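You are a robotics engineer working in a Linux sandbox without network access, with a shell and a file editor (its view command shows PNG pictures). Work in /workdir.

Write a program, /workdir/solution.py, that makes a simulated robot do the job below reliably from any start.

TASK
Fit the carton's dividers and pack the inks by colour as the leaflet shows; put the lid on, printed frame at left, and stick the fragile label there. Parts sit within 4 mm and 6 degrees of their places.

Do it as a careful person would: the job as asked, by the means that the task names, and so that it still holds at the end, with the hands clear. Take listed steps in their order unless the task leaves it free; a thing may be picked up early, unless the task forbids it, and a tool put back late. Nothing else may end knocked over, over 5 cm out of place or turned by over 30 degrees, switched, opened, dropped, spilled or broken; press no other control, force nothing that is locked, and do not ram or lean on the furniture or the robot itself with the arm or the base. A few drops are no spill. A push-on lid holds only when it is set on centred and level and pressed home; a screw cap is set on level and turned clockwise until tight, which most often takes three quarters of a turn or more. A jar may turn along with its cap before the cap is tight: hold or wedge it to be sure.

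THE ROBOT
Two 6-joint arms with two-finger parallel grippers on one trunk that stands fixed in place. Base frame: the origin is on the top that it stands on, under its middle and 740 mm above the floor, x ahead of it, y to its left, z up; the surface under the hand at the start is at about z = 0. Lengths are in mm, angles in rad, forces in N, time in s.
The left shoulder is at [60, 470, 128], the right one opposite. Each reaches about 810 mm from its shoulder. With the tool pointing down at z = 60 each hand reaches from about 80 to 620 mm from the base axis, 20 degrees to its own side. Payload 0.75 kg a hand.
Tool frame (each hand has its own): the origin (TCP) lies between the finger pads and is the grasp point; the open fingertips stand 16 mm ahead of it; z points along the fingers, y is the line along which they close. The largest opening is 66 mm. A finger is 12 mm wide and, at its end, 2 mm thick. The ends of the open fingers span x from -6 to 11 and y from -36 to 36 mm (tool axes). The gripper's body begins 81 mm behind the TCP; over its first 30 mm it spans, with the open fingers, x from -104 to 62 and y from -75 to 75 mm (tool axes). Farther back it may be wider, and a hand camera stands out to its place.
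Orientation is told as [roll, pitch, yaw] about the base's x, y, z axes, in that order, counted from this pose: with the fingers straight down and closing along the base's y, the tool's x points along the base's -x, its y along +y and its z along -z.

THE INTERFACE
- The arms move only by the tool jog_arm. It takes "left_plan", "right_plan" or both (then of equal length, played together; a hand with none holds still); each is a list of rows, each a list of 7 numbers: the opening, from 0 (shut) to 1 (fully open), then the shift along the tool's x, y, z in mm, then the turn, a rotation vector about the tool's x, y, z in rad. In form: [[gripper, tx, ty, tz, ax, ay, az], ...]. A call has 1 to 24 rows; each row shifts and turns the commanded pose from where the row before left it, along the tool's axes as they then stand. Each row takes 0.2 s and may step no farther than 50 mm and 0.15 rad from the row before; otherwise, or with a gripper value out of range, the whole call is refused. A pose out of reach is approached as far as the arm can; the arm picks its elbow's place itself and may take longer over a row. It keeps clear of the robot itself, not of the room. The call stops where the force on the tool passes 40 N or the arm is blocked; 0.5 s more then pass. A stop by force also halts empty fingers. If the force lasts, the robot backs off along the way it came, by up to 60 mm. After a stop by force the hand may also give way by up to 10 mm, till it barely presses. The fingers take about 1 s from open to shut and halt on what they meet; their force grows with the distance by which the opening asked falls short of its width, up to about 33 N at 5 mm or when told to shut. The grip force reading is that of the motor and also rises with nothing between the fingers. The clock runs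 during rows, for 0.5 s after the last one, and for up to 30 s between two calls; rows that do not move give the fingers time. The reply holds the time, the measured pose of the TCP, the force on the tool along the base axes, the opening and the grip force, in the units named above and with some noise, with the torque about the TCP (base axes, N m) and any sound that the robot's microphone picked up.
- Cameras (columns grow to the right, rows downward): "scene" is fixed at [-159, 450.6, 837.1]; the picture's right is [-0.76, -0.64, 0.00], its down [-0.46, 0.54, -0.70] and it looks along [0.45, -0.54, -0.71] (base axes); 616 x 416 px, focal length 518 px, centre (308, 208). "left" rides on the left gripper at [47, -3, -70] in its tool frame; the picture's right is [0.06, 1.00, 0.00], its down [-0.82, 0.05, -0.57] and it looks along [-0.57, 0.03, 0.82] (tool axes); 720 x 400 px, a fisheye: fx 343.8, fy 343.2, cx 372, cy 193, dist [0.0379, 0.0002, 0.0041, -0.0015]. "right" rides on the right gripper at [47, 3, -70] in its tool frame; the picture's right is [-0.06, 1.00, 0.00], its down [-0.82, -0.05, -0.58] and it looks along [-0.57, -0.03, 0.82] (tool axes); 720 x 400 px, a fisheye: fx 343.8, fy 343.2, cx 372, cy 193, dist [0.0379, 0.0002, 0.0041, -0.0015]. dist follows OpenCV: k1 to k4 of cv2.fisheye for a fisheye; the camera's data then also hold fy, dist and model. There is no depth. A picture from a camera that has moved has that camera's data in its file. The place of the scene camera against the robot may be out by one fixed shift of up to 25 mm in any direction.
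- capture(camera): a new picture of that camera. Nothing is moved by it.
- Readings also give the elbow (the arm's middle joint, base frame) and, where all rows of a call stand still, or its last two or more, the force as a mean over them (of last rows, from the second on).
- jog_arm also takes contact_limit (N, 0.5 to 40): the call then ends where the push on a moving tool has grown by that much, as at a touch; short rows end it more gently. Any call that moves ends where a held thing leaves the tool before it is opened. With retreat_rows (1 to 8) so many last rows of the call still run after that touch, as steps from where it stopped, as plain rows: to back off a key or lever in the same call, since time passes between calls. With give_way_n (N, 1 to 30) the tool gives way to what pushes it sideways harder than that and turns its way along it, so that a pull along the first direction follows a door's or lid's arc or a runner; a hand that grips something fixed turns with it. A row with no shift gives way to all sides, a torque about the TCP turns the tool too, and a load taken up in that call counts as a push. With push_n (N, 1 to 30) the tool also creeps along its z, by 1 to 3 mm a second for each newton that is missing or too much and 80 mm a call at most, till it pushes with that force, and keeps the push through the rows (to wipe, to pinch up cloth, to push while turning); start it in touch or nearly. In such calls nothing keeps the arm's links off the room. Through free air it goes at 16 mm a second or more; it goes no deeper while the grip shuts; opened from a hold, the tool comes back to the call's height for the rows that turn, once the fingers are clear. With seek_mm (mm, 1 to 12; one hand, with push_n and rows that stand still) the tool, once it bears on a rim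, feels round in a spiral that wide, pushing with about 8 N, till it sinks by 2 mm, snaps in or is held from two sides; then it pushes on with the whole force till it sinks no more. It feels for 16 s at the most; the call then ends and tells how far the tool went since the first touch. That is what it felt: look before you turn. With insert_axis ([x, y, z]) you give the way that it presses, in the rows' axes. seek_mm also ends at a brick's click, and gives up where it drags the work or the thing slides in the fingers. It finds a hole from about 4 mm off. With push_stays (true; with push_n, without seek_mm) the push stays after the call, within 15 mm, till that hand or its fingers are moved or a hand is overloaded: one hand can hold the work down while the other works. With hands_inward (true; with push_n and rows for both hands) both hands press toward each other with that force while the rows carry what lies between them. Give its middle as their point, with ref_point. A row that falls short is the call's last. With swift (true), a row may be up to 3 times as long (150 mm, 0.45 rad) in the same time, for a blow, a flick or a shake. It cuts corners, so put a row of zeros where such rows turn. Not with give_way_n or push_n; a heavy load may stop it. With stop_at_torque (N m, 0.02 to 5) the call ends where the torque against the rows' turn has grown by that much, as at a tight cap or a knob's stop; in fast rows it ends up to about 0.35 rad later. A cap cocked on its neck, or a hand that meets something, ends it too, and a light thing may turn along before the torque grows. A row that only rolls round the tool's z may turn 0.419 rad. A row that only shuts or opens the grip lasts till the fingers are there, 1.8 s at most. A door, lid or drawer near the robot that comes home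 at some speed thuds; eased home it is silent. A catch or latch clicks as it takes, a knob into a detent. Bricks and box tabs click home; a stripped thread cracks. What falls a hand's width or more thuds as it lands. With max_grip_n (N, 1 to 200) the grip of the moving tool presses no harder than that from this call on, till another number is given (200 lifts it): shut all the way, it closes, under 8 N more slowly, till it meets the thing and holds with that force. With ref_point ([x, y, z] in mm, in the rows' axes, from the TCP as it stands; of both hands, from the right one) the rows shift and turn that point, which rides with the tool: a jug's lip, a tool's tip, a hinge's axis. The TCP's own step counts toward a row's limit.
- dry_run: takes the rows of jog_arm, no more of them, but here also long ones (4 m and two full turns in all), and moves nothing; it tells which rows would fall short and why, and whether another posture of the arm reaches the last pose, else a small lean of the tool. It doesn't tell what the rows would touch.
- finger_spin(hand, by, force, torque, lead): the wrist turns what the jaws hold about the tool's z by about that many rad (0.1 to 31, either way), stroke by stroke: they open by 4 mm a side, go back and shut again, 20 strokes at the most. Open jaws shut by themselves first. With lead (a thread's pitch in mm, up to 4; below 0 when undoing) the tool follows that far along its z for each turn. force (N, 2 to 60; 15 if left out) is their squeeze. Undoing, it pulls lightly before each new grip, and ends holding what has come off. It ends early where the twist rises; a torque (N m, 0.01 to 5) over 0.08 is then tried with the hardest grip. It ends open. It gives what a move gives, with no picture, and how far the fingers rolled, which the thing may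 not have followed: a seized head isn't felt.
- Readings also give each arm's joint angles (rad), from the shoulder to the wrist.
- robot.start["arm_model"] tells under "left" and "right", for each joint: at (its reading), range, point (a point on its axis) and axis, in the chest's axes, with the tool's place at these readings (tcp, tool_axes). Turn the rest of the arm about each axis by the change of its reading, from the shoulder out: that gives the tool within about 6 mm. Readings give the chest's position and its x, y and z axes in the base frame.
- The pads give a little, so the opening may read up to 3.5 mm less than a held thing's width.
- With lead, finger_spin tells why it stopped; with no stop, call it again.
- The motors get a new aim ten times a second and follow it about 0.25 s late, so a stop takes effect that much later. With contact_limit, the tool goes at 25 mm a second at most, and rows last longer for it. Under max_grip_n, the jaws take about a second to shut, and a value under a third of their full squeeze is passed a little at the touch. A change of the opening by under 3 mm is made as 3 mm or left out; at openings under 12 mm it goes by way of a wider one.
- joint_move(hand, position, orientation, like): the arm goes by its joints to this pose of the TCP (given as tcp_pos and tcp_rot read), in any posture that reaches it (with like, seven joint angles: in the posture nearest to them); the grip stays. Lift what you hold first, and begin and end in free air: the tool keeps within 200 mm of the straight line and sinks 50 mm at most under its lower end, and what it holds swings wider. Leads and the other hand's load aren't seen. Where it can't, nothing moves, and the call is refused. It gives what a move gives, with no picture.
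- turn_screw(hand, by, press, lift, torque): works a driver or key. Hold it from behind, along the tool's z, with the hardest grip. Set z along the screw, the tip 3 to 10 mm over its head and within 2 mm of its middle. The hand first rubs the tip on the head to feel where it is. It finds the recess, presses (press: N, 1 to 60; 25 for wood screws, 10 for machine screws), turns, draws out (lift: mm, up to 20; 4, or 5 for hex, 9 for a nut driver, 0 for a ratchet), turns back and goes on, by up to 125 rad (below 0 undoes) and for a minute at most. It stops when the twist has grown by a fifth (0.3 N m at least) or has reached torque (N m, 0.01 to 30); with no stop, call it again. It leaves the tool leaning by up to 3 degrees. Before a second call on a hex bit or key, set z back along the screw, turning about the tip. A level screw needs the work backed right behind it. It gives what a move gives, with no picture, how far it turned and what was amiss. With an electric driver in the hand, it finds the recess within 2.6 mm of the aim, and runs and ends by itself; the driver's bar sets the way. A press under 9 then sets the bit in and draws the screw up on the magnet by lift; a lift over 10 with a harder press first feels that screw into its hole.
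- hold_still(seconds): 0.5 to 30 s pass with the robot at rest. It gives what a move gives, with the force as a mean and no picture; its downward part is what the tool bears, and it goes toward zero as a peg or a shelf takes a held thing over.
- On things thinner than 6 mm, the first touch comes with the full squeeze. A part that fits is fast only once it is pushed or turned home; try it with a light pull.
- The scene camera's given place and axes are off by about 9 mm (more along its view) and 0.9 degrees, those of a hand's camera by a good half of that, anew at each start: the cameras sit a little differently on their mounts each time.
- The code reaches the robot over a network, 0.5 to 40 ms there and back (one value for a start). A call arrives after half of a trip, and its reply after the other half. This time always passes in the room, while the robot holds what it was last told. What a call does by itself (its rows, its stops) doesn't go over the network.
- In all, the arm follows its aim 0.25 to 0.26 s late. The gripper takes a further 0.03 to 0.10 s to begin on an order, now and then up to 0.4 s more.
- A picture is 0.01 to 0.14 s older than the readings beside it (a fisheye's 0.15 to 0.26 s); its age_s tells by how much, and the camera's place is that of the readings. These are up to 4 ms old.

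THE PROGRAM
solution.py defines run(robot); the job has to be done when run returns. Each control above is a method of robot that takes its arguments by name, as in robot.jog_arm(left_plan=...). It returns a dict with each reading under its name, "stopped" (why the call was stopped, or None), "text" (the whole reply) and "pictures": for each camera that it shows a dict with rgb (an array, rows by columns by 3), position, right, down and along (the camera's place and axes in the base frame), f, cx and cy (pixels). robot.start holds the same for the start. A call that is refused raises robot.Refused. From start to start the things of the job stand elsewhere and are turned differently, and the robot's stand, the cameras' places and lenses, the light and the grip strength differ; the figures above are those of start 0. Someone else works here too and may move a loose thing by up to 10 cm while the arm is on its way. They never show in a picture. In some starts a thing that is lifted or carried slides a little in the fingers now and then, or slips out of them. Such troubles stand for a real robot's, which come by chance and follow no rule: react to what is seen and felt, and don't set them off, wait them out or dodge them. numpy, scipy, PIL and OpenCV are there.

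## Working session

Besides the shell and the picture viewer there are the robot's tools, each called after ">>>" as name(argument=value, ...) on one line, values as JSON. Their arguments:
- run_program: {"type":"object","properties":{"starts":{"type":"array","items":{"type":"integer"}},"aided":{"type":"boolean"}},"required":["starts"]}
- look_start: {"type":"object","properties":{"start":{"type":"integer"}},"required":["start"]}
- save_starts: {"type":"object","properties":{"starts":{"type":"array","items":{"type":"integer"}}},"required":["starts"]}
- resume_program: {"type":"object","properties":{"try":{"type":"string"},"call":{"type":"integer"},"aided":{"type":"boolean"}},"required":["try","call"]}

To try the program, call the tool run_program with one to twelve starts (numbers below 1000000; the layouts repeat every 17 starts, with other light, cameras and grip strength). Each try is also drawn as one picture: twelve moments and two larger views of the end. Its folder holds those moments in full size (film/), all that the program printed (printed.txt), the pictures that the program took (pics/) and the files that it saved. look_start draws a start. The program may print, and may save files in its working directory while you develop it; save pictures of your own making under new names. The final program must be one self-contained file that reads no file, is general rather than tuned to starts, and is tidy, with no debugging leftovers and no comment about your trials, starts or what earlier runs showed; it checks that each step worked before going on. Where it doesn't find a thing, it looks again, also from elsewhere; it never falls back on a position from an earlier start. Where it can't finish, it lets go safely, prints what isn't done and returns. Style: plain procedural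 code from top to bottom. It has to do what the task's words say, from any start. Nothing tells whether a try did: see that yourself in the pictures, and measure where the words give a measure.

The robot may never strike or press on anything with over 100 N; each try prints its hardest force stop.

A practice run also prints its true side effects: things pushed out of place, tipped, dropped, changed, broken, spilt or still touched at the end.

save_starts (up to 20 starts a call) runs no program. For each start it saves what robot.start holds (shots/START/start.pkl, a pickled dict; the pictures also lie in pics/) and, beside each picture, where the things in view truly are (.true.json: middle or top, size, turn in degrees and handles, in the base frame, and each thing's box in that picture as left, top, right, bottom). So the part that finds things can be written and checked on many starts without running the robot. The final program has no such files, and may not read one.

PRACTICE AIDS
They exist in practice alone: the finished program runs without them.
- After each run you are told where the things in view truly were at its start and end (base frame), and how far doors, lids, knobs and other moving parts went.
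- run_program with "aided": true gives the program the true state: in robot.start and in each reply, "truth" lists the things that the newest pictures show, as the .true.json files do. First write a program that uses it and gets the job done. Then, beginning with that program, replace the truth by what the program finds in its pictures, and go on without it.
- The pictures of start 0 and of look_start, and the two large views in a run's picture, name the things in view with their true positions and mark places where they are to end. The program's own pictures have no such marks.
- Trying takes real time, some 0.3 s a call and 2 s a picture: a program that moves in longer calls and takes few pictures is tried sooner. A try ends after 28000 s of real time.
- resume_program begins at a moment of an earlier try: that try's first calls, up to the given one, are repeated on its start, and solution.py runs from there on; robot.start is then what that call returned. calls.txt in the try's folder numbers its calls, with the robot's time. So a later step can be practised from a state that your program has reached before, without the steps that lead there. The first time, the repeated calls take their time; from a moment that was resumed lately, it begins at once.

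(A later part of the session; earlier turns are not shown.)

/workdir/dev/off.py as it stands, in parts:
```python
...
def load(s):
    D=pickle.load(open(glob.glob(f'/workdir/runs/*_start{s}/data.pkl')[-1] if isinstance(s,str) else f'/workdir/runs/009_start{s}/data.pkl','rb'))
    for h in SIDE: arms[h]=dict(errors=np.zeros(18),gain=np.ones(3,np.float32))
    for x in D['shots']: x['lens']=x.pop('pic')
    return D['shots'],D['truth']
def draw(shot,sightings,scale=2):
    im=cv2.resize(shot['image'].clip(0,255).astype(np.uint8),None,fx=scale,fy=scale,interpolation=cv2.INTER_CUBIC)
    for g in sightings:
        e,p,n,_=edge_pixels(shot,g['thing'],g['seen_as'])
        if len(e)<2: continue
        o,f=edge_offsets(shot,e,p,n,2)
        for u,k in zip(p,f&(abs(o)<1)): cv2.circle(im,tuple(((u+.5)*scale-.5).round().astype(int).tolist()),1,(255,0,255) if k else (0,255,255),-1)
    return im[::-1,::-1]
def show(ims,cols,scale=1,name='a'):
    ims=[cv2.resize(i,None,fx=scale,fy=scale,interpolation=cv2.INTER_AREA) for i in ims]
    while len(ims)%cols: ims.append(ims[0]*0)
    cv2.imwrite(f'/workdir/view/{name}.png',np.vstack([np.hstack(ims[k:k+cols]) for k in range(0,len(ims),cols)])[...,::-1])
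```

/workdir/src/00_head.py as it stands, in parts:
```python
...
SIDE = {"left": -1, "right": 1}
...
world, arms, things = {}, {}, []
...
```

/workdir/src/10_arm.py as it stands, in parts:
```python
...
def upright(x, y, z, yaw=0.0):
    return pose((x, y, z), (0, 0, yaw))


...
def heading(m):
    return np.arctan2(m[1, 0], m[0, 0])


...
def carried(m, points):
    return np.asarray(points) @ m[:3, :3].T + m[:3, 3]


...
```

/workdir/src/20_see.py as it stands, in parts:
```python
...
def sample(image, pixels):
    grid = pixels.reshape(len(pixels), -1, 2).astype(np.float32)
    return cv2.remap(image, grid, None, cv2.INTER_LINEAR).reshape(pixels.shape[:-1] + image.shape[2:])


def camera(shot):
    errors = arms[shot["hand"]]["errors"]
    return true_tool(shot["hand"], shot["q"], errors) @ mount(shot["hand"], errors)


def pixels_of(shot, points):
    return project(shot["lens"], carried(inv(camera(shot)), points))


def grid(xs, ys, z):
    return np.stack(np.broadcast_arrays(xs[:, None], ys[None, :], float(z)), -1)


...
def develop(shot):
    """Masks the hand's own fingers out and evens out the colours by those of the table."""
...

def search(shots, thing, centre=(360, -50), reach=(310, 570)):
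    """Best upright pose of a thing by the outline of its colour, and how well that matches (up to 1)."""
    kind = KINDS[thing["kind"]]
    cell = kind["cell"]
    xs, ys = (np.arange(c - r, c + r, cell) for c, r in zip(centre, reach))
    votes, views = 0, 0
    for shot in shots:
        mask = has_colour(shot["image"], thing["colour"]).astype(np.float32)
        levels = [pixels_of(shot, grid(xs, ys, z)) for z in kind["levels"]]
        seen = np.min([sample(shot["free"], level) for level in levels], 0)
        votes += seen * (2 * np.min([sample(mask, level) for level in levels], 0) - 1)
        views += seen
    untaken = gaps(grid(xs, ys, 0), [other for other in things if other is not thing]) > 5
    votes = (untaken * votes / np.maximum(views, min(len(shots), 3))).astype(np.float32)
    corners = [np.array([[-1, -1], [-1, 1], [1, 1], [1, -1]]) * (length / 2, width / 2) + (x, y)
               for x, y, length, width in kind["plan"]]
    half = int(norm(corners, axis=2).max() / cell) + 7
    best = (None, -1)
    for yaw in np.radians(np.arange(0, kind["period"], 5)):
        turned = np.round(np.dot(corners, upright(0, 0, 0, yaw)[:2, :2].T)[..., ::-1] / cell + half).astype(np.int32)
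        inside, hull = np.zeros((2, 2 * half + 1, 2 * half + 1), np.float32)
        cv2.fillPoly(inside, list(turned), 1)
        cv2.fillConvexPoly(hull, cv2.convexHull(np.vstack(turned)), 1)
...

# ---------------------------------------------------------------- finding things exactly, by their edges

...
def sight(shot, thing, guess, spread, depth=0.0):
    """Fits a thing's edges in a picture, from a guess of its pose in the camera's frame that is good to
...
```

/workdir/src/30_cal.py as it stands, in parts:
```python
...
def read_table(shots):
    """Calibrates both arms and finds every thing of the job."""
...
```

```bash
cd /workdir; cat src/40_plan.py src/90_run.py src/95_dev.py
```

```text
# ---------------------------------------------------------------- choosing grips and viewpoints

def comfort(hand, tool, opening, others, rise=0):
    """How well a tool pose suits: the room round the hand, less marks for strain. Far below zero if it won't do."""
    q, above = readings_for(hand, tool), readings_for(hand, raised(tool, rise))
    if not (within_limits(q) and within_limits(above)):
        return -1000
    centres, radii = hand_balls(tool, opening)
    room = min(np.min(gaps(centres, others) - radii), np.min(centres[:, 2] - radii))
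    beyond = np.max(centres[:, 0] + radii - 0.4 * centres[:, 2] - FAR_EDGE)
    strain = 12 * max(0, 0.9 - above[2]) + 15 * max(0, 0.45 - abs(q[4])) + 0.3 * abs(q[5]) + 2 * abs(q[3])
    return min(room, 12) - 100 * (room < 0) - np.clip(beyond / 4, 0, 12) - strain


def gripping(point, yaw, lean):
    """Tool pose with the middle of the pads at that point."""
    return pointing(point, yaw, lean) @ pose(-PAD)


def grips(kind):
    """The ways to take a thing: tool poses in its own frame, each with a mark for how awkward it is."""
    both = (0, np.pi)
    if kind == "bottle":
        return [(gripping((0, 0, 70), 0, lean), 8 * lean) for lean in (0, 0.2, 0.4, 0.6)]
    if kind == "long divider":
        return [(gripping((0, 0, 38), 0, lean), 8 * abs(lean)) for lean in (0, 0.3, 0.6)]
    if kind == "short divider":
        return [(gripping((x, 0, 39), 0, lean), 8 * lean) for x in (-21, 21) for lean in (0, 0.3, 0.6)]
    if kind == "lid":
        return [(gripping((x, 0, 70), yaw, lean), 8 * lean + abs(x) / 4)
                for x in (0, -16, 16) for yaw in both for lean in (0, 0.25, 0.5, 0.75)]
    return [(gripping((0, y, 47), yaw, lean), 8 * lean) for y in (-45, 45) for yaw in both for lean in (0, 0.3, 0.6)]


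def alike(kind, place):
    """All poses in which a thing looks the same as in this one."""
    count = 18 if kind == "bottle" else 2 if "divider" in kind else 1
    return [place @ upright(0, 0, 0, 2 * np.pi * k / count) for k in range(count)]


def choose(thing, goal, hands=tuple(SIDE)):
    """The best hand and grip for taking a thing to a goal, with the poses that the thing has at both ends."""
    kind, best = thing["kind"], {"mark": -50}
    others = [other for other in things if other is not thing and other.get("holder") is not thing]
    for hand in hands:
        for grip, awkward in grips(kind):
            ends = [max(((comfort(hand, place @ grip, KINDS[kind]["width"] + play, others, rise), k, place)
                         for k, place in enumerate(alike(kind, end))))
                    for end, play, rise in ((thing["pose"], 26, KINDS[kind]["rise"][0]), (goal, 10, KINDS[kind]["rise"][1]))]
            mark = ends[0][0] + ends[1][0] - awkward
            if mark > best["mark"]:
                best = {"mark": mark, "hand": hand, "grip": grip, "from": ends[0][2], "to": ends[1][2]}
    return best if "hand" in best else None


def viewpoints(hand, point, distance, yaw):
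    """Tool poses from which the camera sees a point between the open fingers; those heading most like yaw first."""
    found = []
    for turn in np.radians(np.arange(-180, 180, 20)):
        for lean in (0, 0.25, 0.5):
            tool = pointing(point, yaw + turn, lean)
            seen = carried(mount(hand, arms[hand]["errors"]), distance * np.array([0, -0.1, 1]))
            tool = tool @ pose(-seen)
            mark = comfort(hand, tool, FULL_OPENING, things, 10) - 5 * abs(turn) - 14 * lean
            found.append((mark, len(found), tool))
    return [tool for mark, _, tool in sorted(found, reverse=True) if mark > -50]


def look_at(hand, thing, yaw=None):
    """Finds a thing anew from close by; failing that, from farther off and from other sides."""
    kind = KINDS[thing["kind"]]
    point = carried(thing["pose"], UP * kind["bodies"][-1][5] * 0.8)
    yaw = heading(tool_now(hand)) + np.pi if yaw is None else yaw
    arms[hand]["opening"] = FULL_OPENING
    for distance, turn in ((kind["view"], 0), (290, 0), (290, 1.6), (330, -1.6), (330, np.pi)):
        for tool in viewpoints(hand, point, distance, yaw + turn)[:1]:
            travel(hand, tool)
            if refresh(develop(capture(hand)), thing):
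                return
    raise Stuck("lost sight of the " + thing["name"])


# ---------------------------------------------------------------- taking and putting

def take(thing, goal):
    """Grips a thing so that it can be brought to a goal. Gives the plan, with the thing's pose in the tool frame."""
    kind = KINDS[thing["kind"]]
    for _ in range(4):
        plan = choose(thing, goal())
        if not plan:
            raise Stuck("no grip reaches the " + thing["name"])
        hand, before = plan["hand"], thing["pose"]
        look_at(hand, thing, heading(plan["from"] @ plan["grip"]) + np.pi)
        if norm((thing["pose"] - before)[:3, 3]) > 10:
            log("MOVED", thing["name"], before[:2, 3], thing["pose"][:2, 3])
            continue
        place = pose((thing["pose"] - before)[:3, 3]) @ plan["from"] if thing["kind"] == "bottle" else facing_like(thing["pose"], plan["from"])
        target = place @ plan["grip"]
        arms[hand]["opening"] = kind["width"] + 24
        travel(hand, raised(target, 24), min(140, tool_now(hand)[2, 3]))
        if slide(hand, raised(target, 8), contact_limit=12) and settle(hand, target, 1.0):
            tool = tool_now(hand)
            width = set_fingers(hand, 0, max_grip_n=kind["squeeze"])
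            log("take", thing["name"], hand, width, twist(inv(target) @ tool)[:3], twist(inv(target) @ tool_now(hand))[:3])
            if max(kind["width"] - 4, 0.8) < width < kind["width"] + 2.5:
                slip = twist(inv(target) @ tool) * (1, 0, 1, 0, 1, 0)
                return dict(plan, held=inv(plan["grip"] @ pose(slip[:3], slip[3:])), thing=thing)
        set_fingers(hand, kind["width"] + 24)
        slide(hand, lifted(hand, tool_now(hand), target[2, 3] + 40))
    raise Stuck("could not grip the " + thing["name"])


def let_go(hand, kind):
    set_fingers(hand, KINDS[kind]["width"] + 10)
    slide(hand, raised(tool_now(hand), 26))


def watch(hand, point):
    """Takes a picture of what the other hand holds at that point."""
    def mark(tool):
        return comfort(hand, tool, FULL_OPENING, things, 10) + min(0, hand_gap(tool, tool_now(OTHER[hand])) - 40)
    seen = carried(mount(hand, arms[hand]["errors"]), 290 * np.array([0, -0.1, 1]))
    posts = [pointing(point, SIDE[hand] * turn, lean) @ pose(-seen) for turn in (1.0, 1.2, 1.4, 1.7, 2.0) for lean in (0.5, 0.35)]
    post = posts[np.argmax([mark(tool) - k for k, tool in enumerate(posts)])]
    arms[hand]["opening"] = FULL_OPENING
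    if rows_needed(tool_now(hand), post, 25) > 1:
        travel(hand, post, make_way=False)
    return develop(capture(hand))


def fit_in(thing, seat):
    """Brings a thing to its seat in the carton."""
    carton, kind = world["carton"], KINDS[thing["kind"]]
    for _ in range(4):
        hand = choose(thing, carton["pose"] @ seat)["hand"]
        if carton.get("seen by") != hand:
            look_at(hand, carton)
        plan = take(thing, lambda: carton["pose"] @ seat)
        hand = plan["hand"]
        slide(hand, raised(tool_now(hand), kind["rise"][0]), 12)
        way = [plan["to"] @ pose((x, 0, z), (0, -tilt, 0)) @ inv(plan["held"]) for x, z, tilt in WAY_IN[thing["kind"]]]
        target = plan["to"] @ inv(plan["held"])
        ok = travel(hand, way[0], plan["grip"][2, 3] + 104)
        shot = watch(OTHER[hand], carried(carton["pose"], UP * 60))
        probe(hand, plan, "over", shot)
        first = way[1] if thing["kind"] in ("bottle", "lid") else way[0]
        settle(hand, first)
        e0 = (tool_now(hand) @ plan["held"] - first @ plan["held"])[:3, 3]
        way = [tool_now(hand)] + way[2 if first is way[1] else 1:]
        ok2 = follow(hand, [tool for a, b in zip(way, way[1:]) for tool in straight(a, b, 5)], free=False, contact_limit=10)
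        e2 = (tool_now(hand) @ plan["held"] - way[-1] @ plan["held"])[:3, 3]
        probe(hand, plan, "entered", capture(OTHER[hand]))
        ok3 = ok2 and follow(hand, straight(way[-1], raised(target, -4), 8), free=False, contact_limit=10)
        e1 = tool_now(hand)[:3, 3] - target[:3, 3]
        log("put", thing["name"], ok, ok2, ok3, e0, e2, e1, world["reply"][hand + "_wrist_force"], world["reply"][hand + "_opening"])
        if e1[2] > 12:
            raise Stuck("could not seat the " + thing["name"])
        let_go(hand, thing["kind"])
        thing.update(holder=carton, seat=seat)
        look_at(hand, carton)
        carton["seen by"] = hand
        probe(hand, plan, "done")
        return


def carton_goal():
    """Where the carton is to stand: on the mat, its print toward the robot, clear of things and in reach of both arms."""
    carton, (mat_x, mat_y) = world["carton"], world["mat"][:2, 3]
    rim = grid(np.linspace(-95, 95, 9), np.linspace(-47, 47, 5), 0)
    others = [other for other in things if other is not carton]
    places = [upright(mat_x + x, mat_y + y, 3, -np.pi / 2) for x in range(-35, 36, 5) for y in range(-80, 81, 5)]
    return max(places, key=lambda place: 6 * min(gaps(carried(place, rim), others).min(), 30) - norm(place[:2, 3] - (260, -15)))


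def turn_carton():
    carton = world["carton"]
    goal = carton_goal()
    plan = take(carton, lambda: goal)
    hand, target = plan["hand"], goal @ inv(plan["held"])
    slide(hand, raised(tool_now(hand), 10), 8)
    travel(hand, raised(target, 10), 47 + 95)
    probe(hand, plan, "over")
    slide(hand, raised(target, -2), 8, free=False, contact_limit=10)
    let_go(hand, "carton")
    put_at(carton, goal)
    look_at(hand, carton)
    carton["seen by"] = hand
    probe(hand, plan, "done")


def pack():
    shots = take_pictures(0)
    dump("survey", shots)
    read_table(shots)
    log("survey", world["dbg"], world["carton"]["print"], world["lid"]["print"])
    checkpoint("survey")
    turn_carton()
    long, *shorts = [thing for thing in things if "divider" in thing["kind"]]
    fit_in(long, upright(0, 0, FLOOR))
    for short, x in zip(shorts, (PITCH, 0, -PITCH)):
        fit_in(short, upright(x, 0, FLOOR, np.pi / 2))
    checkpoint("dividers")
    for row, y in ((BACK_ROW, 0.5), (FRONT_ROW, -0.5)):
        for k in (3, 2, 1, 0):
            loose = [thing for thing in things if thing["kind"] == "bottle" and thing["colour"] == row[k] and "holder" not in thing]
            fit_in(loose[0], upright((k - 1.5) * PITCH, y * PITCH, FLOOR))
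    checkpoint("bottles")
    fit_in(world["lid"], upright(0, 0, FLOOR + 78 - 47))
    checkpoint("lid")
    for hand in SIDE:
        park(hand)


def run(robot):
    dev_start(robot)
    world.update(robot=robot, reply=robot.start)
    for hand in SIDE:
        arms[hand] = {"errors": np.zeros(18), "way": np.zeros(6), "opening": FULL_OPENING, "gain": np.float32(1)}
        arms[hand]["aim"] = joints(hand) + lead(hand, joints(hand), 0)
    for hand in SIDE:
        park(hand)
    try:
        pack()
    except Stuck as trouble:
        print("Not done:", trouble)


# ---- DEV ONLY
import pickle, signal, time
def dev_start(robot):
    signal.alarm(4000)
    np.set_printoptions(precision=1, suppress=True, linewidth=200)
    world["calls"] = 0
def log(*a):
    with open("log.txt", "a") as f:
        print("%5.0f" % world["reply"].get("clock", 0), *a, file=f)
def checkpoint(name):
    log("CHECK", name)
    pickle.dump(({k: v for k, v in world.items() if k != "robot"}, arms, things), open("state_%s.pkl" % name, "wb"))
NAMES = {"carton": "shallow carton", "lid": "carton lid", "label": "fragile label"}
def dump(name, data):
    if name == "survey":
        data = {"shots": [dict(s, pic=s["lens"]) for s in data], "truth": world["robot"].start.get("truth")}
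    pickle.dump(data, open(("data" if name == "survey" else name) + ".pkl", "wb"))
def probe(hand, plan, tag, shot=None):
    if not world["robot"].start.get("truth"):
        return
    thing = plan["thing"]
    T = world["robot"].capture(camera="scene").get("truth") or []
    if shot:
        world["calls"] += 1
        dump("watch%02d" % world["calls"], dict(shot={k: v for k, v in shot.items() if k not in ("image", "free")}, tag=tag, arms=arms, things=things, plan=plan, tool=tool_now(hand), truth=T))
    est = thing["pose"] if tag == "done" else tool_now(hand) @ plan["held"]
    name = NAMES.get(thing["kind"], thing["name"])
    U = [t for t in T if t["name"].startswith(name)]
    C = [t for t in T if t["name"] == "shallow carton"]
    if not U:
        return log("   ", tag, "not in view")
    u = min(U, key=lambda t: norm(carried(est, UP * t["size"][2] / 2) - t["centre"]))
    d = u["centre"] - carried(est, UP * u["size"][2] / 2)
    c = C[0]["centre"] - carried(world["carton"]["pose"], UP * 27.5) if C else np.zeros(3)
    log("   ", tag, "true-est", d, "yaw %.0f" % (0 if "ink" in name else wrapped(u["yaw"] - np.degrees(heading(est)), 180)), "tilt", u["tilt"], "| carton", c)
```

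```bash
cd /workdir; cat dev/off.py dev/w1.py dev/x1.py dev/x2.py dev/x3.py dev/u6.py dev/build.sh; ls runs; ls runs/011_start4 | head -50
```

```text
import pickle,sys,time,glob
exec(''.join(open(f).read() for f in sorted(glob.glob('/workdir/src/[0-3]*.py'))))
np.set_printoptions(precision=2,suppress=True,linewidth=220)
def load(s):
    D=pickle.load(open(glob.glob(f'/workdir/runs/*_start{s}/data.pkl')[-1] if isinstance(s,str) else f'/workdir/runs/009_start{s}/data.pkl','rb'))
    for h in SIDE: arms[h]=dict(errors=np.zeros(18),gain=np.ones(3,np.float32))
    for x in D['shots']: x['lens']=x.pop('pic')
    return D['shots'],D['truth']
def draw(shot,sightings,scale=2):
    im=cv2.resize(shot['image'].clip(0,255).astype(np.uint8),None,fx=scale,fy=scale,interpolation=cv2.INTER_CUBIC)
    for g in sightings:
        e,p,n,_=edge_pixels(shot,g['thing'],g['seen_as'])
        if len(e)<2: continue
        o,f=edge_offsets(shot,e,p,n,2)
        for u,k in zip(p,f&(abs(o)<1)): cv2.circle(im,tuple(((u+.5)*scale-.5).round().astype(int).tolist()),1,(255,0,255) if k else (0,255,255),-1)
    return im[::-1,::-1]
def show(ims,cols,scale=1,name='a'):
    ims=[cv2.resize(i,None,fx=scale,fy=scale,interpolation=cv2.INTER_AREA) for i in ims]
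    while len(ims)%cols: ims.append(ims[0]*0)
    cv2.imwrite(f'/workdir/view/{name}.png',np.vstack([np.hstack(ims[k:k+cols]) for k in range(0,len(ims),cols)])[...,::-1])
exec(open('/workdir/dev/off.py').read())
def likeness(shot, points):
    inside=np.median(sample(shot["image"], points),0)
    change=shot["image"]-inside
    brighter=np.maximum(change@inside,0)[...,None]*inside/(inside@inside)
    image=-norm(change-float(sys.argv[1])*brighter,axis=2,keepdims=True)*np.ones(3,np.float32)*float(sys.argv[2])
    return dict(shot,image=image)
_out=outline
def outline(thing,eye):
    if 'loose' in thing and 'divider' in thing['kind']:
        e=box_edges(eye,(KINDS[thing['kind']]['plan'][0][2],3,46),BRIGHT,pitch=3.0)
        return e[(np.abs(e[:,0]-thing['loose'][0])>14)|(e[:,2]<20)]
    return _out(thing,eye)
ims=[]
for f in sorted(glob.glob('/workdir/runs/011_*/watch*.pkl')):
    d=pickle.load(open(f,'rb'));plan=d['plan'];t=plan['thing']
    if d['tag']!='over' or t['kind'] in('bottle','lid'): continue
    arms.update(d['arms']);things[:]=d['things'];shot=develop(d['shot']);c=things[1]
    cs=sight_at(shot,c,c['pose']) 
    raw=sight(shot,c,inv(camera(shot))@c['pose'],(3,3,1.5,.01,.01,.03),.005)
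    co=standing([raw],c['pose'])
    eye=inv(camera(shot))@co@inv(c['pose']);est=d['tool']@plan['held'];guess=eye@est
    tt=dict(t,loose=plan['grip'][:3,3])
    sh=shot
    if 'divider' in t['kind']:
        sh=likeness(shot,project(shot['lens'],carried(guess,grid(np.linspace(-30,30,12),np.linspace(12,30,4),0)[...,[0,2,1]].reshape(-1,3))))
    s=sight(sh,tt,guess,(3,1,5,.01,.08,.01))
    new=inv(eye)@s['seen_as']
    T=d['truth'];name={'lid':'carton lid'}.get(t['kind'],t['name']);U=[u for u in T if u['name']==name];C=[u for u in T if u['name']=='shallow carton']
    o=''
    if U and C:
        u=min(U,key=lambda u:norm(u['centre']-est[:3,3]));h=UP*u['size'][2]/2;off=C[0]['centre']-carried(c['pose'],UP*27.5)
        o=(u['centre']-off-carried(est,h)).round(1),(u['centre']-off-carried(new,h)).round(1)
    print(f[-18:-4],t['kind'][:5],'cfit %.2f %.2f'%(raw['fit'],raw['share']),(co-c['pose'])[:2,3].round(1),'fit %.2f'%s['fit'],np.degrees(twist(inv(est)@new)[3:]).round(1),*o)
    ims.append(draw(shot,[raw,s],1.5)[120:600,300:800])
show(ims[:12],4,0.9)

def side_grip(point, yaw, pitch, roll):
    return pointing(point, yaw, np.pi / 2 - pitch) @ pose(turn=(0, 0, roll * np.pi / 2)) @ pose(-PAD)
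def snap(tag, h="right"):
    r = world["robot"].capture(camera=h)
    cv2.imwrite("x_%02d_%s.png" % (world["calls"], tag), np.asarray(r["pictures"][h]["rgb"])[::-1, ::-1, ::-1]); world["calls"] += 1
    T = (r.get("truth") or []) + (world["robot"].capture(camera="scene").get("truth") or [])
    U = [t for t in T if t["name"] == "fragile label"]
    R = world["reply"]
    log(tag, U and {k: U[0][k] for k in ("centre", "size", "yaw", "tilt", "foot_top_z")}, "pad", carried(tool_now("left"), PAD), R["left_opening"], R["left_wrist_force"])
def post(hand, point, yaw, lean, d):
    seen = carried(mount(hand, arms[hand]["errors"]), d * np.array([0, -0.1, 1]))
    travel(hand, pointing(point, yaw, lean) @ pose(-seen), 160, make_way=False)
def begin(robot):
    dev_start(robot)
    w, a, t = pickle.load(open("/workdir/runs/011_start4/state_bottles.pkl", "rb"))
    world.update(w); arms.update(a); things[:] = t
    world.update(robot=robot, reply=robot.start, calls=0)
    for hand in SIDE:
        arms[hand].update(way=np.zeros(6), aim=joints(hand), opening=robot.start[hand + "_opening"])
    world["lid"]["pose"] = world["carton"]["pose"] @ upright(0, 0, 33.5)
def run(robot):
    begin(robot)
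    lid, label = world["lid"], world["label"]
    park("right")
    look_at("left", label, -np.pi / 2)
    L = label["pose"]; log("label", L[:3, 3], np.degrees(heading(L)))
    others = [t for t in things if t is not label and t["kind"] != "bottle"]
    c = [(comfort("left", L @ side_grip((-13, -27, 0), az, 0.17, r), 16, others), az, r) for az in (0.3, 0.45, 0.6) for r in (1, -1)]
    log(np.round(c, 2).tolist())
    g = side_grip((-13, -27, 0), max(c)[1], 0.17, max(c)[2])
    arms["left"]["opening"] = 16
    travel("left", L @ g @ pose((0, 0, -35)), 190)
    post("right", carried(L, (0, -10, 0)), 1.0, 0.6, 200)
    settle("left", L @ g @ pose((0, 0, -22)))
    settle("left", L @ g); snap("at")
    set_fingers("left", 0, max_grip_n=25); snap("shut")
    slide("left", L @ pose((0, 0, 8)) @ g, 4); snap("up8")
    slide("left", L @ pose((0, -10, 25)) @ g, 6); snap("up25")
    slide("left", L @ pose((0, -10, 45)) @ g, 6); snap("up45")
    slide("left", L @ pose((0, -10, 75)) @ g, 10); snap("up75"); snap("own", "left")
    checkpoint("picked"); pickle.dump(g, open("g.pkl", "wb"))

def side_grip(point, yaw, pitch, roll):
    return pointing(point, yaw, np.pi / 2 - pitch) @ pose(turn=(0, 0, roll * np.pi / 2)) @ pose(-PAD)
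def snap(tag, h="right"):
    r = world["robot"].capture(camera=h)
    cv2.imwrite("x_%02d_%s.png" % (world["calls"], tag), np.asarray(r["pictures"][h]["rgb"])[::-1, ::-1, ::-1]); world["calls"] += 1
    T = (r.get("truth") or []) + (world["robot"].capture(camera="scene").get("truth") or [])
    U = [t for t in T if t["name"] == "fragile label"]
    R = world["reply"]
    log(tag, U and {k: U[0][k] for k in ("centre", "size", "yaw", "tilt", "foot_top_z")}, "pad", carried(tool_now("left"), PAD), R["left_opening"], R["left_wrist_force"])
def post(hand, point, yaw, lean, d):
    seen = carried(mount(hand, arms[hand]["errors"]), d * np.array([0, -0.1, 1]))
    travel(hand, pointing(point, yaw, lean) @ pose(-seen), 160, make_way=False)
def begin(robot):
    dev_start(robot)
    w, a, t = pickle.load(open("/workdir/runs/014_start4/state_picked.pkl", "rb"))
    world.update(w); arms.update(a); things[:] = t
    world.update(robot=robot, reply=robot.start, calls=0)
    for hand in SIDE:
        arms[hand].update(way=np.zeros(6), aim=joints(hand), opening=robot.start[hand + "_opening"])
    world["lid"]["pose"] = world["carton"]["pose"] @ upright(0, 0, 33.5)
def run(robot):
    begin(robot)
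    arms["left"]["opening"] = 0
    lid, label = world["lid"], world["label"]
    G = lid["pose"] @ upright(FRAME_X, 0, 50.2); log("goal", G[:3, 3], np.degrees(heading(G)))
    g = side_grip((-13, -27, 0), 0.3, 0.38, 1)
    travel("left", raised(G, 35) @ g, 150)
    post("right", carried(G, (0, -10, 0)), 1.0, 0.45, 200)
    for h in (28, 18, 10, 3):
        settle("left", raised(G, h) @ g); snap("h%d" % h)
    set_fingers("left", 5); snap("open")
    slide("left", G @ upright(0, 0, 5) @ g @ pose((0, 0, -10)), 3); snap("back10")
    slide("left", G @ upright(0, 0, 0) @ g @ pose((0, 0, -35)), 5); snap("back35")
    slide("left", raised(tool_now("left"), 50)); snap("away")
    checkpoint("laid")

def side_grip(point, yaw, pitch, roll):
    return pointing(point, yaw, np.pi / 2 - pitch) @ pose(turn=(0, 0, roll * np.pi / 2)) @ pose(-PAD)
def snap(tag, h="scene"):
    r = world["robot"].capture(camera=h)
    cv2.imwrite("x_%02d_%s.png" % (world["calls"], tag), np.asarray(r["pictures"][h]["rgb"])[::(1 if h=="scene" else -1), ::(1 if h=="scene" else -1), ::-1]); world["calls"] += 1
    T = (r.get("truth") or []) + (world["robot"].capture(camera="scene").get("truth") or [])
    U = [t for t in T if t["name"] == "fragile label"]
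    R = world["reply"]
    log(tag, U and {k: U[0][k] for k in ("centre", "size", "yaw", "tilt", "foot_top_z")}, "pad", carried(tool_now("left"), PAD), R["left_opening"], R["left_wrist_force"], R["right_wrist_force"], [(t["centre"], t["tilt"]) for t in T if t["name"] == "carton lid"][:1])
def post(hand, point, yaw, lean, d):
    seen = carried(mount(hand, arms[hand]["errors"]), d * np.array([0, -0.1, 1]))
    travel(hand, pointing(point, yaw, lean) @ pose(-seen), 160, make_way=False)
def begin(robot):
    dev_start(robot)
    w, a, t = pickle.load(open("/workdir/runs/014_start4/state_picked.pkl", "rb"))
    world.update(w); arms.update(a); things[:] = t
    world.update(robot=robot, reply=robot.start, calls=0)
    for hand in SIDE:
        arms[hand].update(way=np.zeros(6), aim=joints(hand), opening=robot.start[hand + "_opening"])
    world["lid"]["pose"] = world["carton"]["pose"] @ upright(0, 0, 33.5)
def run(robot):
    begin(robot)
    arms["left"]["opening"] = 0
    lid, label = world["lid"], world["label"]
    G = lid["pose"] @ upright(FRAME_X, 0, 50.2); log("goal", G[:3, 3], np.degrees(heading(G)))
    g = side_grip((-13, -27, 0), 0.3, 0.42, 1)
    travel("left", raised(G, 35) @ g, 150)
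    settle("left", raised(G, 12) @ g); snap("h12")
    def tip(x, y, z, lean=0.35):
        return G @ pointing((x, y, z), np.pi, lean) @ pose((-3.5, 0, -15.5))
    arms["right"]["opening"] = 0
    travel("right", tip(8, 10, 25), 150, make_way=False)
    log("gap", hand_gap(tool_now("left"), tip(8, 10, 0)))
    settle("right", tip(8, 10, 10))
    slide("right", tip(8, 10, -6), 4, free=False); snap("pinned"); snap("own", "right"); log(carried(inv(G) @ tool_now("right"), (3.5, 0, 15.5)))
    set_fingers("left", 6); snap("open")
    for d in (6, 12, 20, 32):
        slide("left", G @ upright(-d * 0.95, -d * 0.3, 13) @ g, 3, free=False); snap("back%d" % d)
    slide("left", raised(tool_now("left"), 50) @ pose((0, 0, -30)))
    slide("right", tip(8, 10, 30)); snap("away")
    park("left")
    arms["right"]["opening"] = 66
    post("right", carried(G, (0, -10, 0)), 1.0, 0.6, 170); snap("laid", "right")
    checkpoint("laid")
    arms["right"]["opening"] = 0
    travel("right", tip(0, 0, 15, 0.1), 140)
    for x, y in ((0, 0), (-12, -27), (12, -27), (0, 27)):
        settle("right", tip(x, y, 12, 0.1))
        slide("right", tip(x, y, -6, 0.1), 5, free=False); snap("dab"); log(carried(inv(G) @ tool_now("right"), (3.5, 0, 15.5)))
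        slide("right", tip(x, y, 12, 0.1)); snap("up")
    arms["right"]["opening"] = 66
    post("right", carried(G, (0, -10, 0)), 1.0, 0.6, 170); snap("end", "right")
exec(open('/workdir/dev/off.py').read())
exec(open('/workdir/src/40_plan.py').read())
import json
def layout(s):
    T={}
    for f in glob.glob(f'/workdir/shots/{s}/pics/*.true.json'):
        for t in json.load(open(f))['things']: T[t['name'],tuple(t['centre'])]=t
    things[:]=[dict(kind='trunk',pose=np.eye(4))];world.clear()
    for t in T.values():
        n=t['name'];P=upright(*t['centre'][:2],t['foot_top_z'][0],np.radians(t['yaw']))
        k={'shallow carton':'carton','carton lid':'lid','fragile label':'label'}.get(n,'bottle' if 'ink' in n else n)
        if k in KINDS: things.append(dict(kind=k,name=n,colour=n.split()[0],pose=P));world[k]=things[-1]
    L=world['long divider']['pose'];things.append(dict(kind='rack',pose=L));world['mat']=upright(L[0,3]-72,L[1,3]-250,0)
    things.append(dict(kind='feeder',pose=world['label']['pose']@upright(0,46,-75)))
    for h in SIDE: arms[h]=dict(errors=np.zeros(18))
def d(p): return 'NONE' if not p else '%s%.0f/%.1f'%(p['hand'][0],p['mark'],np.arccos(-p['grip'][2,2]))
if __name__=='__main__':
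  for s in range(17):
    try: layout(s)
    except KeyError as e: print(s,'no',e);continue
    c=world['carton'];g=carton_goal();o=[d(choose(c,g))];put_at(c,g)
    def go(t,seat):
        o.append(d(choose(t,g@seat)));t.update(holder=c,seat=seat,pose=g@seat)
    go(world['long divider'],upright(0,0,3))
    for t,x in zip([t for t in things if t['kind']=='short divider'],(45,0,-45)): go(t,upright(x,0,3,np.pi/2))
    o.append('|')
    for row,y in((BACK_ROW,.5),(FRONT_ROW,-.5)):
        for k in(3,2,1,0):
            L=[t for t in things if t['kind']=='bottle' and t['colour']==row[k] and 'holder' not in t]
            if L: go(L[0],upright((k-1.5)*45,y*45,3))
    o.append('|')
    if 'lid' in world: go(world['lid'],upright(0,0,34))
    print(s,g[:2,3],*o)
#!/bin/sh
cd /workdir; cat src/[0-9]*.py > solution.py; python3 -c "import ast;ast.parse(open('solution.py').read())"; wc -l solution.py
002_start1
003_start0
004_start0
005_start0
006_start0
006_start6
006_start7
007_start6
008_start0
008_start6
009_start1
009_start13
009_start16
009_start2
009_start3
009_start4
009_start5
009_start7
010_start0
010_start1
010_start3
011_start0
011_start1
011_start2
011_start3
011_start4
011_start6
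012_start1
012_start2
012_start4
013_start4
014_start4
015_start4
016_start4
calls.txt
data.pkl
film
film.png
log.txt
pics
printed.txt
solution.py
state_bottles.pkl
state_dividers.pkl
state_survey.pkl
watch01.pkl
watch02.pkl
watch03.pkl
watch04.pkl
watch05.pkl
watch06.pkl
watch07.pkl
watch08.pkl
watch09.pkl
watch10.pkl
watch11.pkl
watch12.pkl
watch13.pkl
watch14.pkl
watch15.pkl
watch16.pkl
watch17.pkl
watch18.pkl
watch19.pkl
watch20.pkl
watch21.pkl
watch22.pkl
watch23.pkl
watch24.pkl
watch25.pkl
watch26.pkl
```

View /workdir/start0/pics/000_scene.png

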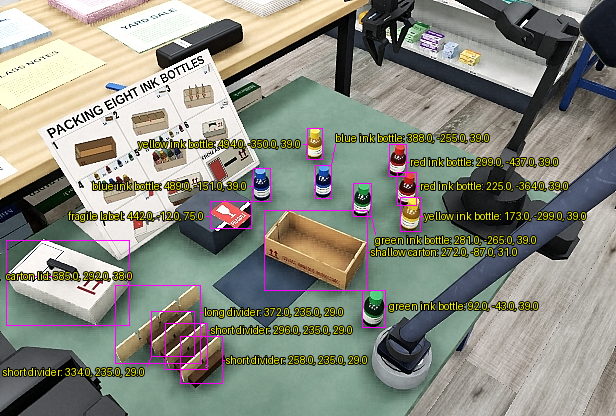

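```bash
cd /workdir; cat > dev/y1.py <<'E'
exec(open('/workdir/dev/off.py').read())
shots,T=load("0")
try: read_table(shots)
except Stuck as e: print(e)
print(world['dbg'])
thing={"kind":"lid","colour":"white"}
p,m=search(shots,thing);print(p[:3,3],np.degrees(heading(p)),m)
true=upright(585,292,0,np.radians(-162))
ims=[]
for k,s in enumerate(shots[:8]):
    g=sight(s,thing,inv(camera(s))@true,(8,8,1.5,.01,.01,.05),.005)
    if g: print(k,'%.2f %.2f'%(g['fit'],g['share']),(camera(s)@g['seen_as'])[:3,3])
    im=draw(s,[g] if g else [],1)
    ims+= [im]
show(ims,3,0.7)
E
python3 dev/y1.py
```

```text
not found: lid
[[13], [6], [12], [0, 0, 0]]
[274. -88.   0.] 10.0 0.47509295
0 0.92 1.00 [588.06 285.1    1.27]
1 0.93 1.00 [588.81 286.45   1.87]
2 0.95 0.56 [589.76 287.81   1.4 ]
3 1.00 0.39 [590.5  287.89   2.  ]
4 0.93 0.30 [590.53 288.18   0.42]
5 1.00 0.20 [592.08 287.8    0.5 ]
7 1.00 0.15 [594.12 286.5    0.67]
```

View /workdir/view/a.png

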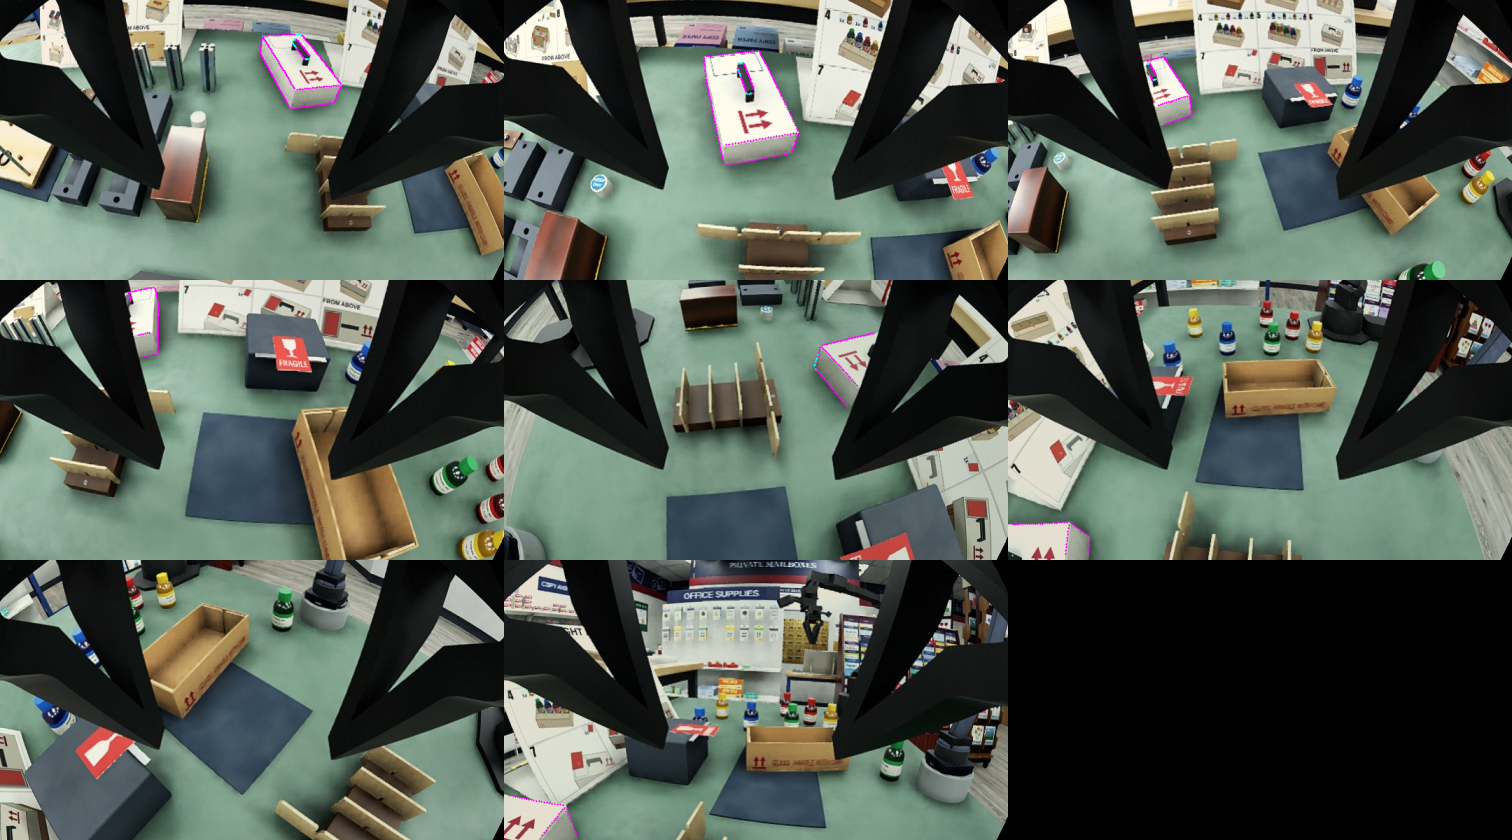

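```bash
cd /workdir; cat > dev/y1.py <<'E'
exec(open('/workdir/dev/off.py').read())
import os
for f in sorted(glob.glob('/workdir/runs/*/data.pkl')):
    if '/006' in f or '/008' in f or '/007' in f: continue
    D=pickle.load(open(f,'rb'))
    for h in SIDE: arms[h]=dict(errors=np.zeros(18),gain=np.ones(3,np.float32))
    shots=D['shots']
    for x in shots: x['lens']=x.pop('pic')
    L=[t for t in D['truth'] or [] if t['name']=='carton lid']
    if not L: print(f,'no lid');continue
    P=upright(*L[0]['centre'][:2],0,np.radians(L[0]['yaw']))
    o=[]
    for s in shots[:3]:
        develop(s)
        px=pixels_of(s,carried(P,grid(np.arange(-30,30,4),np.array([-25,25,-20,20]),50)))
        ok=sample(s['free'],px)>.99
        if ok.sum()>20:
            c=np.median(sample(s['image'],px)[ok],0);r=np.median(sample(np.asarray(s['lens']['rgb'],np.float32),px)[ok],0)
            o.append((c.round().astype(int).tolist(),r.round().astype(int).tolist(),round(1-c.min()/c.max(),2)))
    print(f[14:-9],o[:2],arms['left']['gain'])
E
python3 dev/y1.py
```

```text
009_start1 [([203, 216, 213], [220, 221, 213], np.float32(0.06))] [0.88 0.95 0.96]
009_start13 [([30, 31, 28], [36, 37, 33], np.float32(0.11)), ([224, 233, 225], [254, 253, 245], np.float32(0.04))] [0.75 0.8  0.79]
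009_start16 [([203, 215, 211], [254, 254, 254], np.float32(0.05)), ([252, 251, 239], [251, 241, 232], np.float32(0.05))] [1.   1.05 1.03]
009_start2 [([168, 182, 168], [155, 169, 160], np.float32(0.08)), ([246, 248, 244], [231, 232, 236], np.float32(0.01))] [0.91 0.93 0.89]
009_start3 [([248, 242, 234], [254, 254, 254], np.float32(0.06)), ([223, 220, 208], [230, 230, 225], np.float32(0.07))] [0.91 0.91 0.88]
009_start4 [([215, 218, 207], [216, 218, 209], np.float32(0.05))] [0.92 0.95 0.93]
009_start5 [([192, 200, 200], [183, 181, 175], np.float32(0.04)), ([227, 238, 234], [244, 241, 230], np.float32(0.05))] [0.93 0.99 1.02]
009_start7 [([207, 212, 205], [238, 237, 235], np.float32(0.04))] [1.   1.   0.98]
011_start0 [([201, 206, 194], [205, 220, 221], np.float32(0.06)), ([241, 242, 230], [232, 245, 248], np.float32(0.05))] [1.03 0.98 0.92]
011_start1 [([205, 219, 216], [235, 236, 229], np.float32(0.06)), ([146, 153, 153], [149, 148, 143], np.float32(0.05))] [0.93 0.98 1.01]
011_start2 [([169, 183, 169], [160, 174, 166], np.float32(0.07)), ([76, 96, 79], [69, 89, 75], np.float32(0.21))] [1.05 1.05 1.02]
011_start3 [([259, 252, 240], [243, 242, 238], np.float32(0.07)), ([249, 242, 239], [236, 238, 240], np.float32(0.04))] [1.   0.97 0.95]
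011_start4 [([224, 224, 214], [218, 217, 209], np.float32(0.05)), ([268, 268, 263], [241, 242, 235], np.float32(0.02))] [1.01 1.02 1.01]
011_start6 [([197, 195, 180], [196, 191, 178], np.float32(0.09)), ([287, 285, 271], [222, 217, 206], np.float32(0.06))] [1.16 1.17 1.17]
```

```bash
cd /workdir; cat > dev/y2.py <<'E'
exec(open('/workdir/dev/off.py').read())
shots,T=load("0")
try: read_table(shots)
except Stuck as e: print(e)
print([(t['kind'],t['pose'][:2,3].round().tolist()) for t in things])
src=open('/workdir/src/20_see.py').read()
a=src.index('def search');b=src.index('# ---------------------------------------------------------------- finding things exactly')
exec(src[a:b].replace('    corners = [np','    world["v"]=votes;world["n"]=views\n    corners = [np'))
thing={"kind":"lid","colour":"white"}
p,m=search(shots,thing);print(p[:3,3],m)
v=world['v'];im=((v+1)*127).clip(0,255).astype(np.uint8)[::-1,::-1]
cv2.imwrite('/workdir/view/a.png',cv2.resize(im,None,fx=4,fy=4,interpolation=0))
E
python3 dev/y2.py
```

```text
not found: lid
[('trunk', [0.0, 0.0]), ('carton', [272.0, -89.0]), ('rack', [375.0, 232.0]), ('label', [444.0, -16.0])]
[274. -88.   0.] 0.47509295
```

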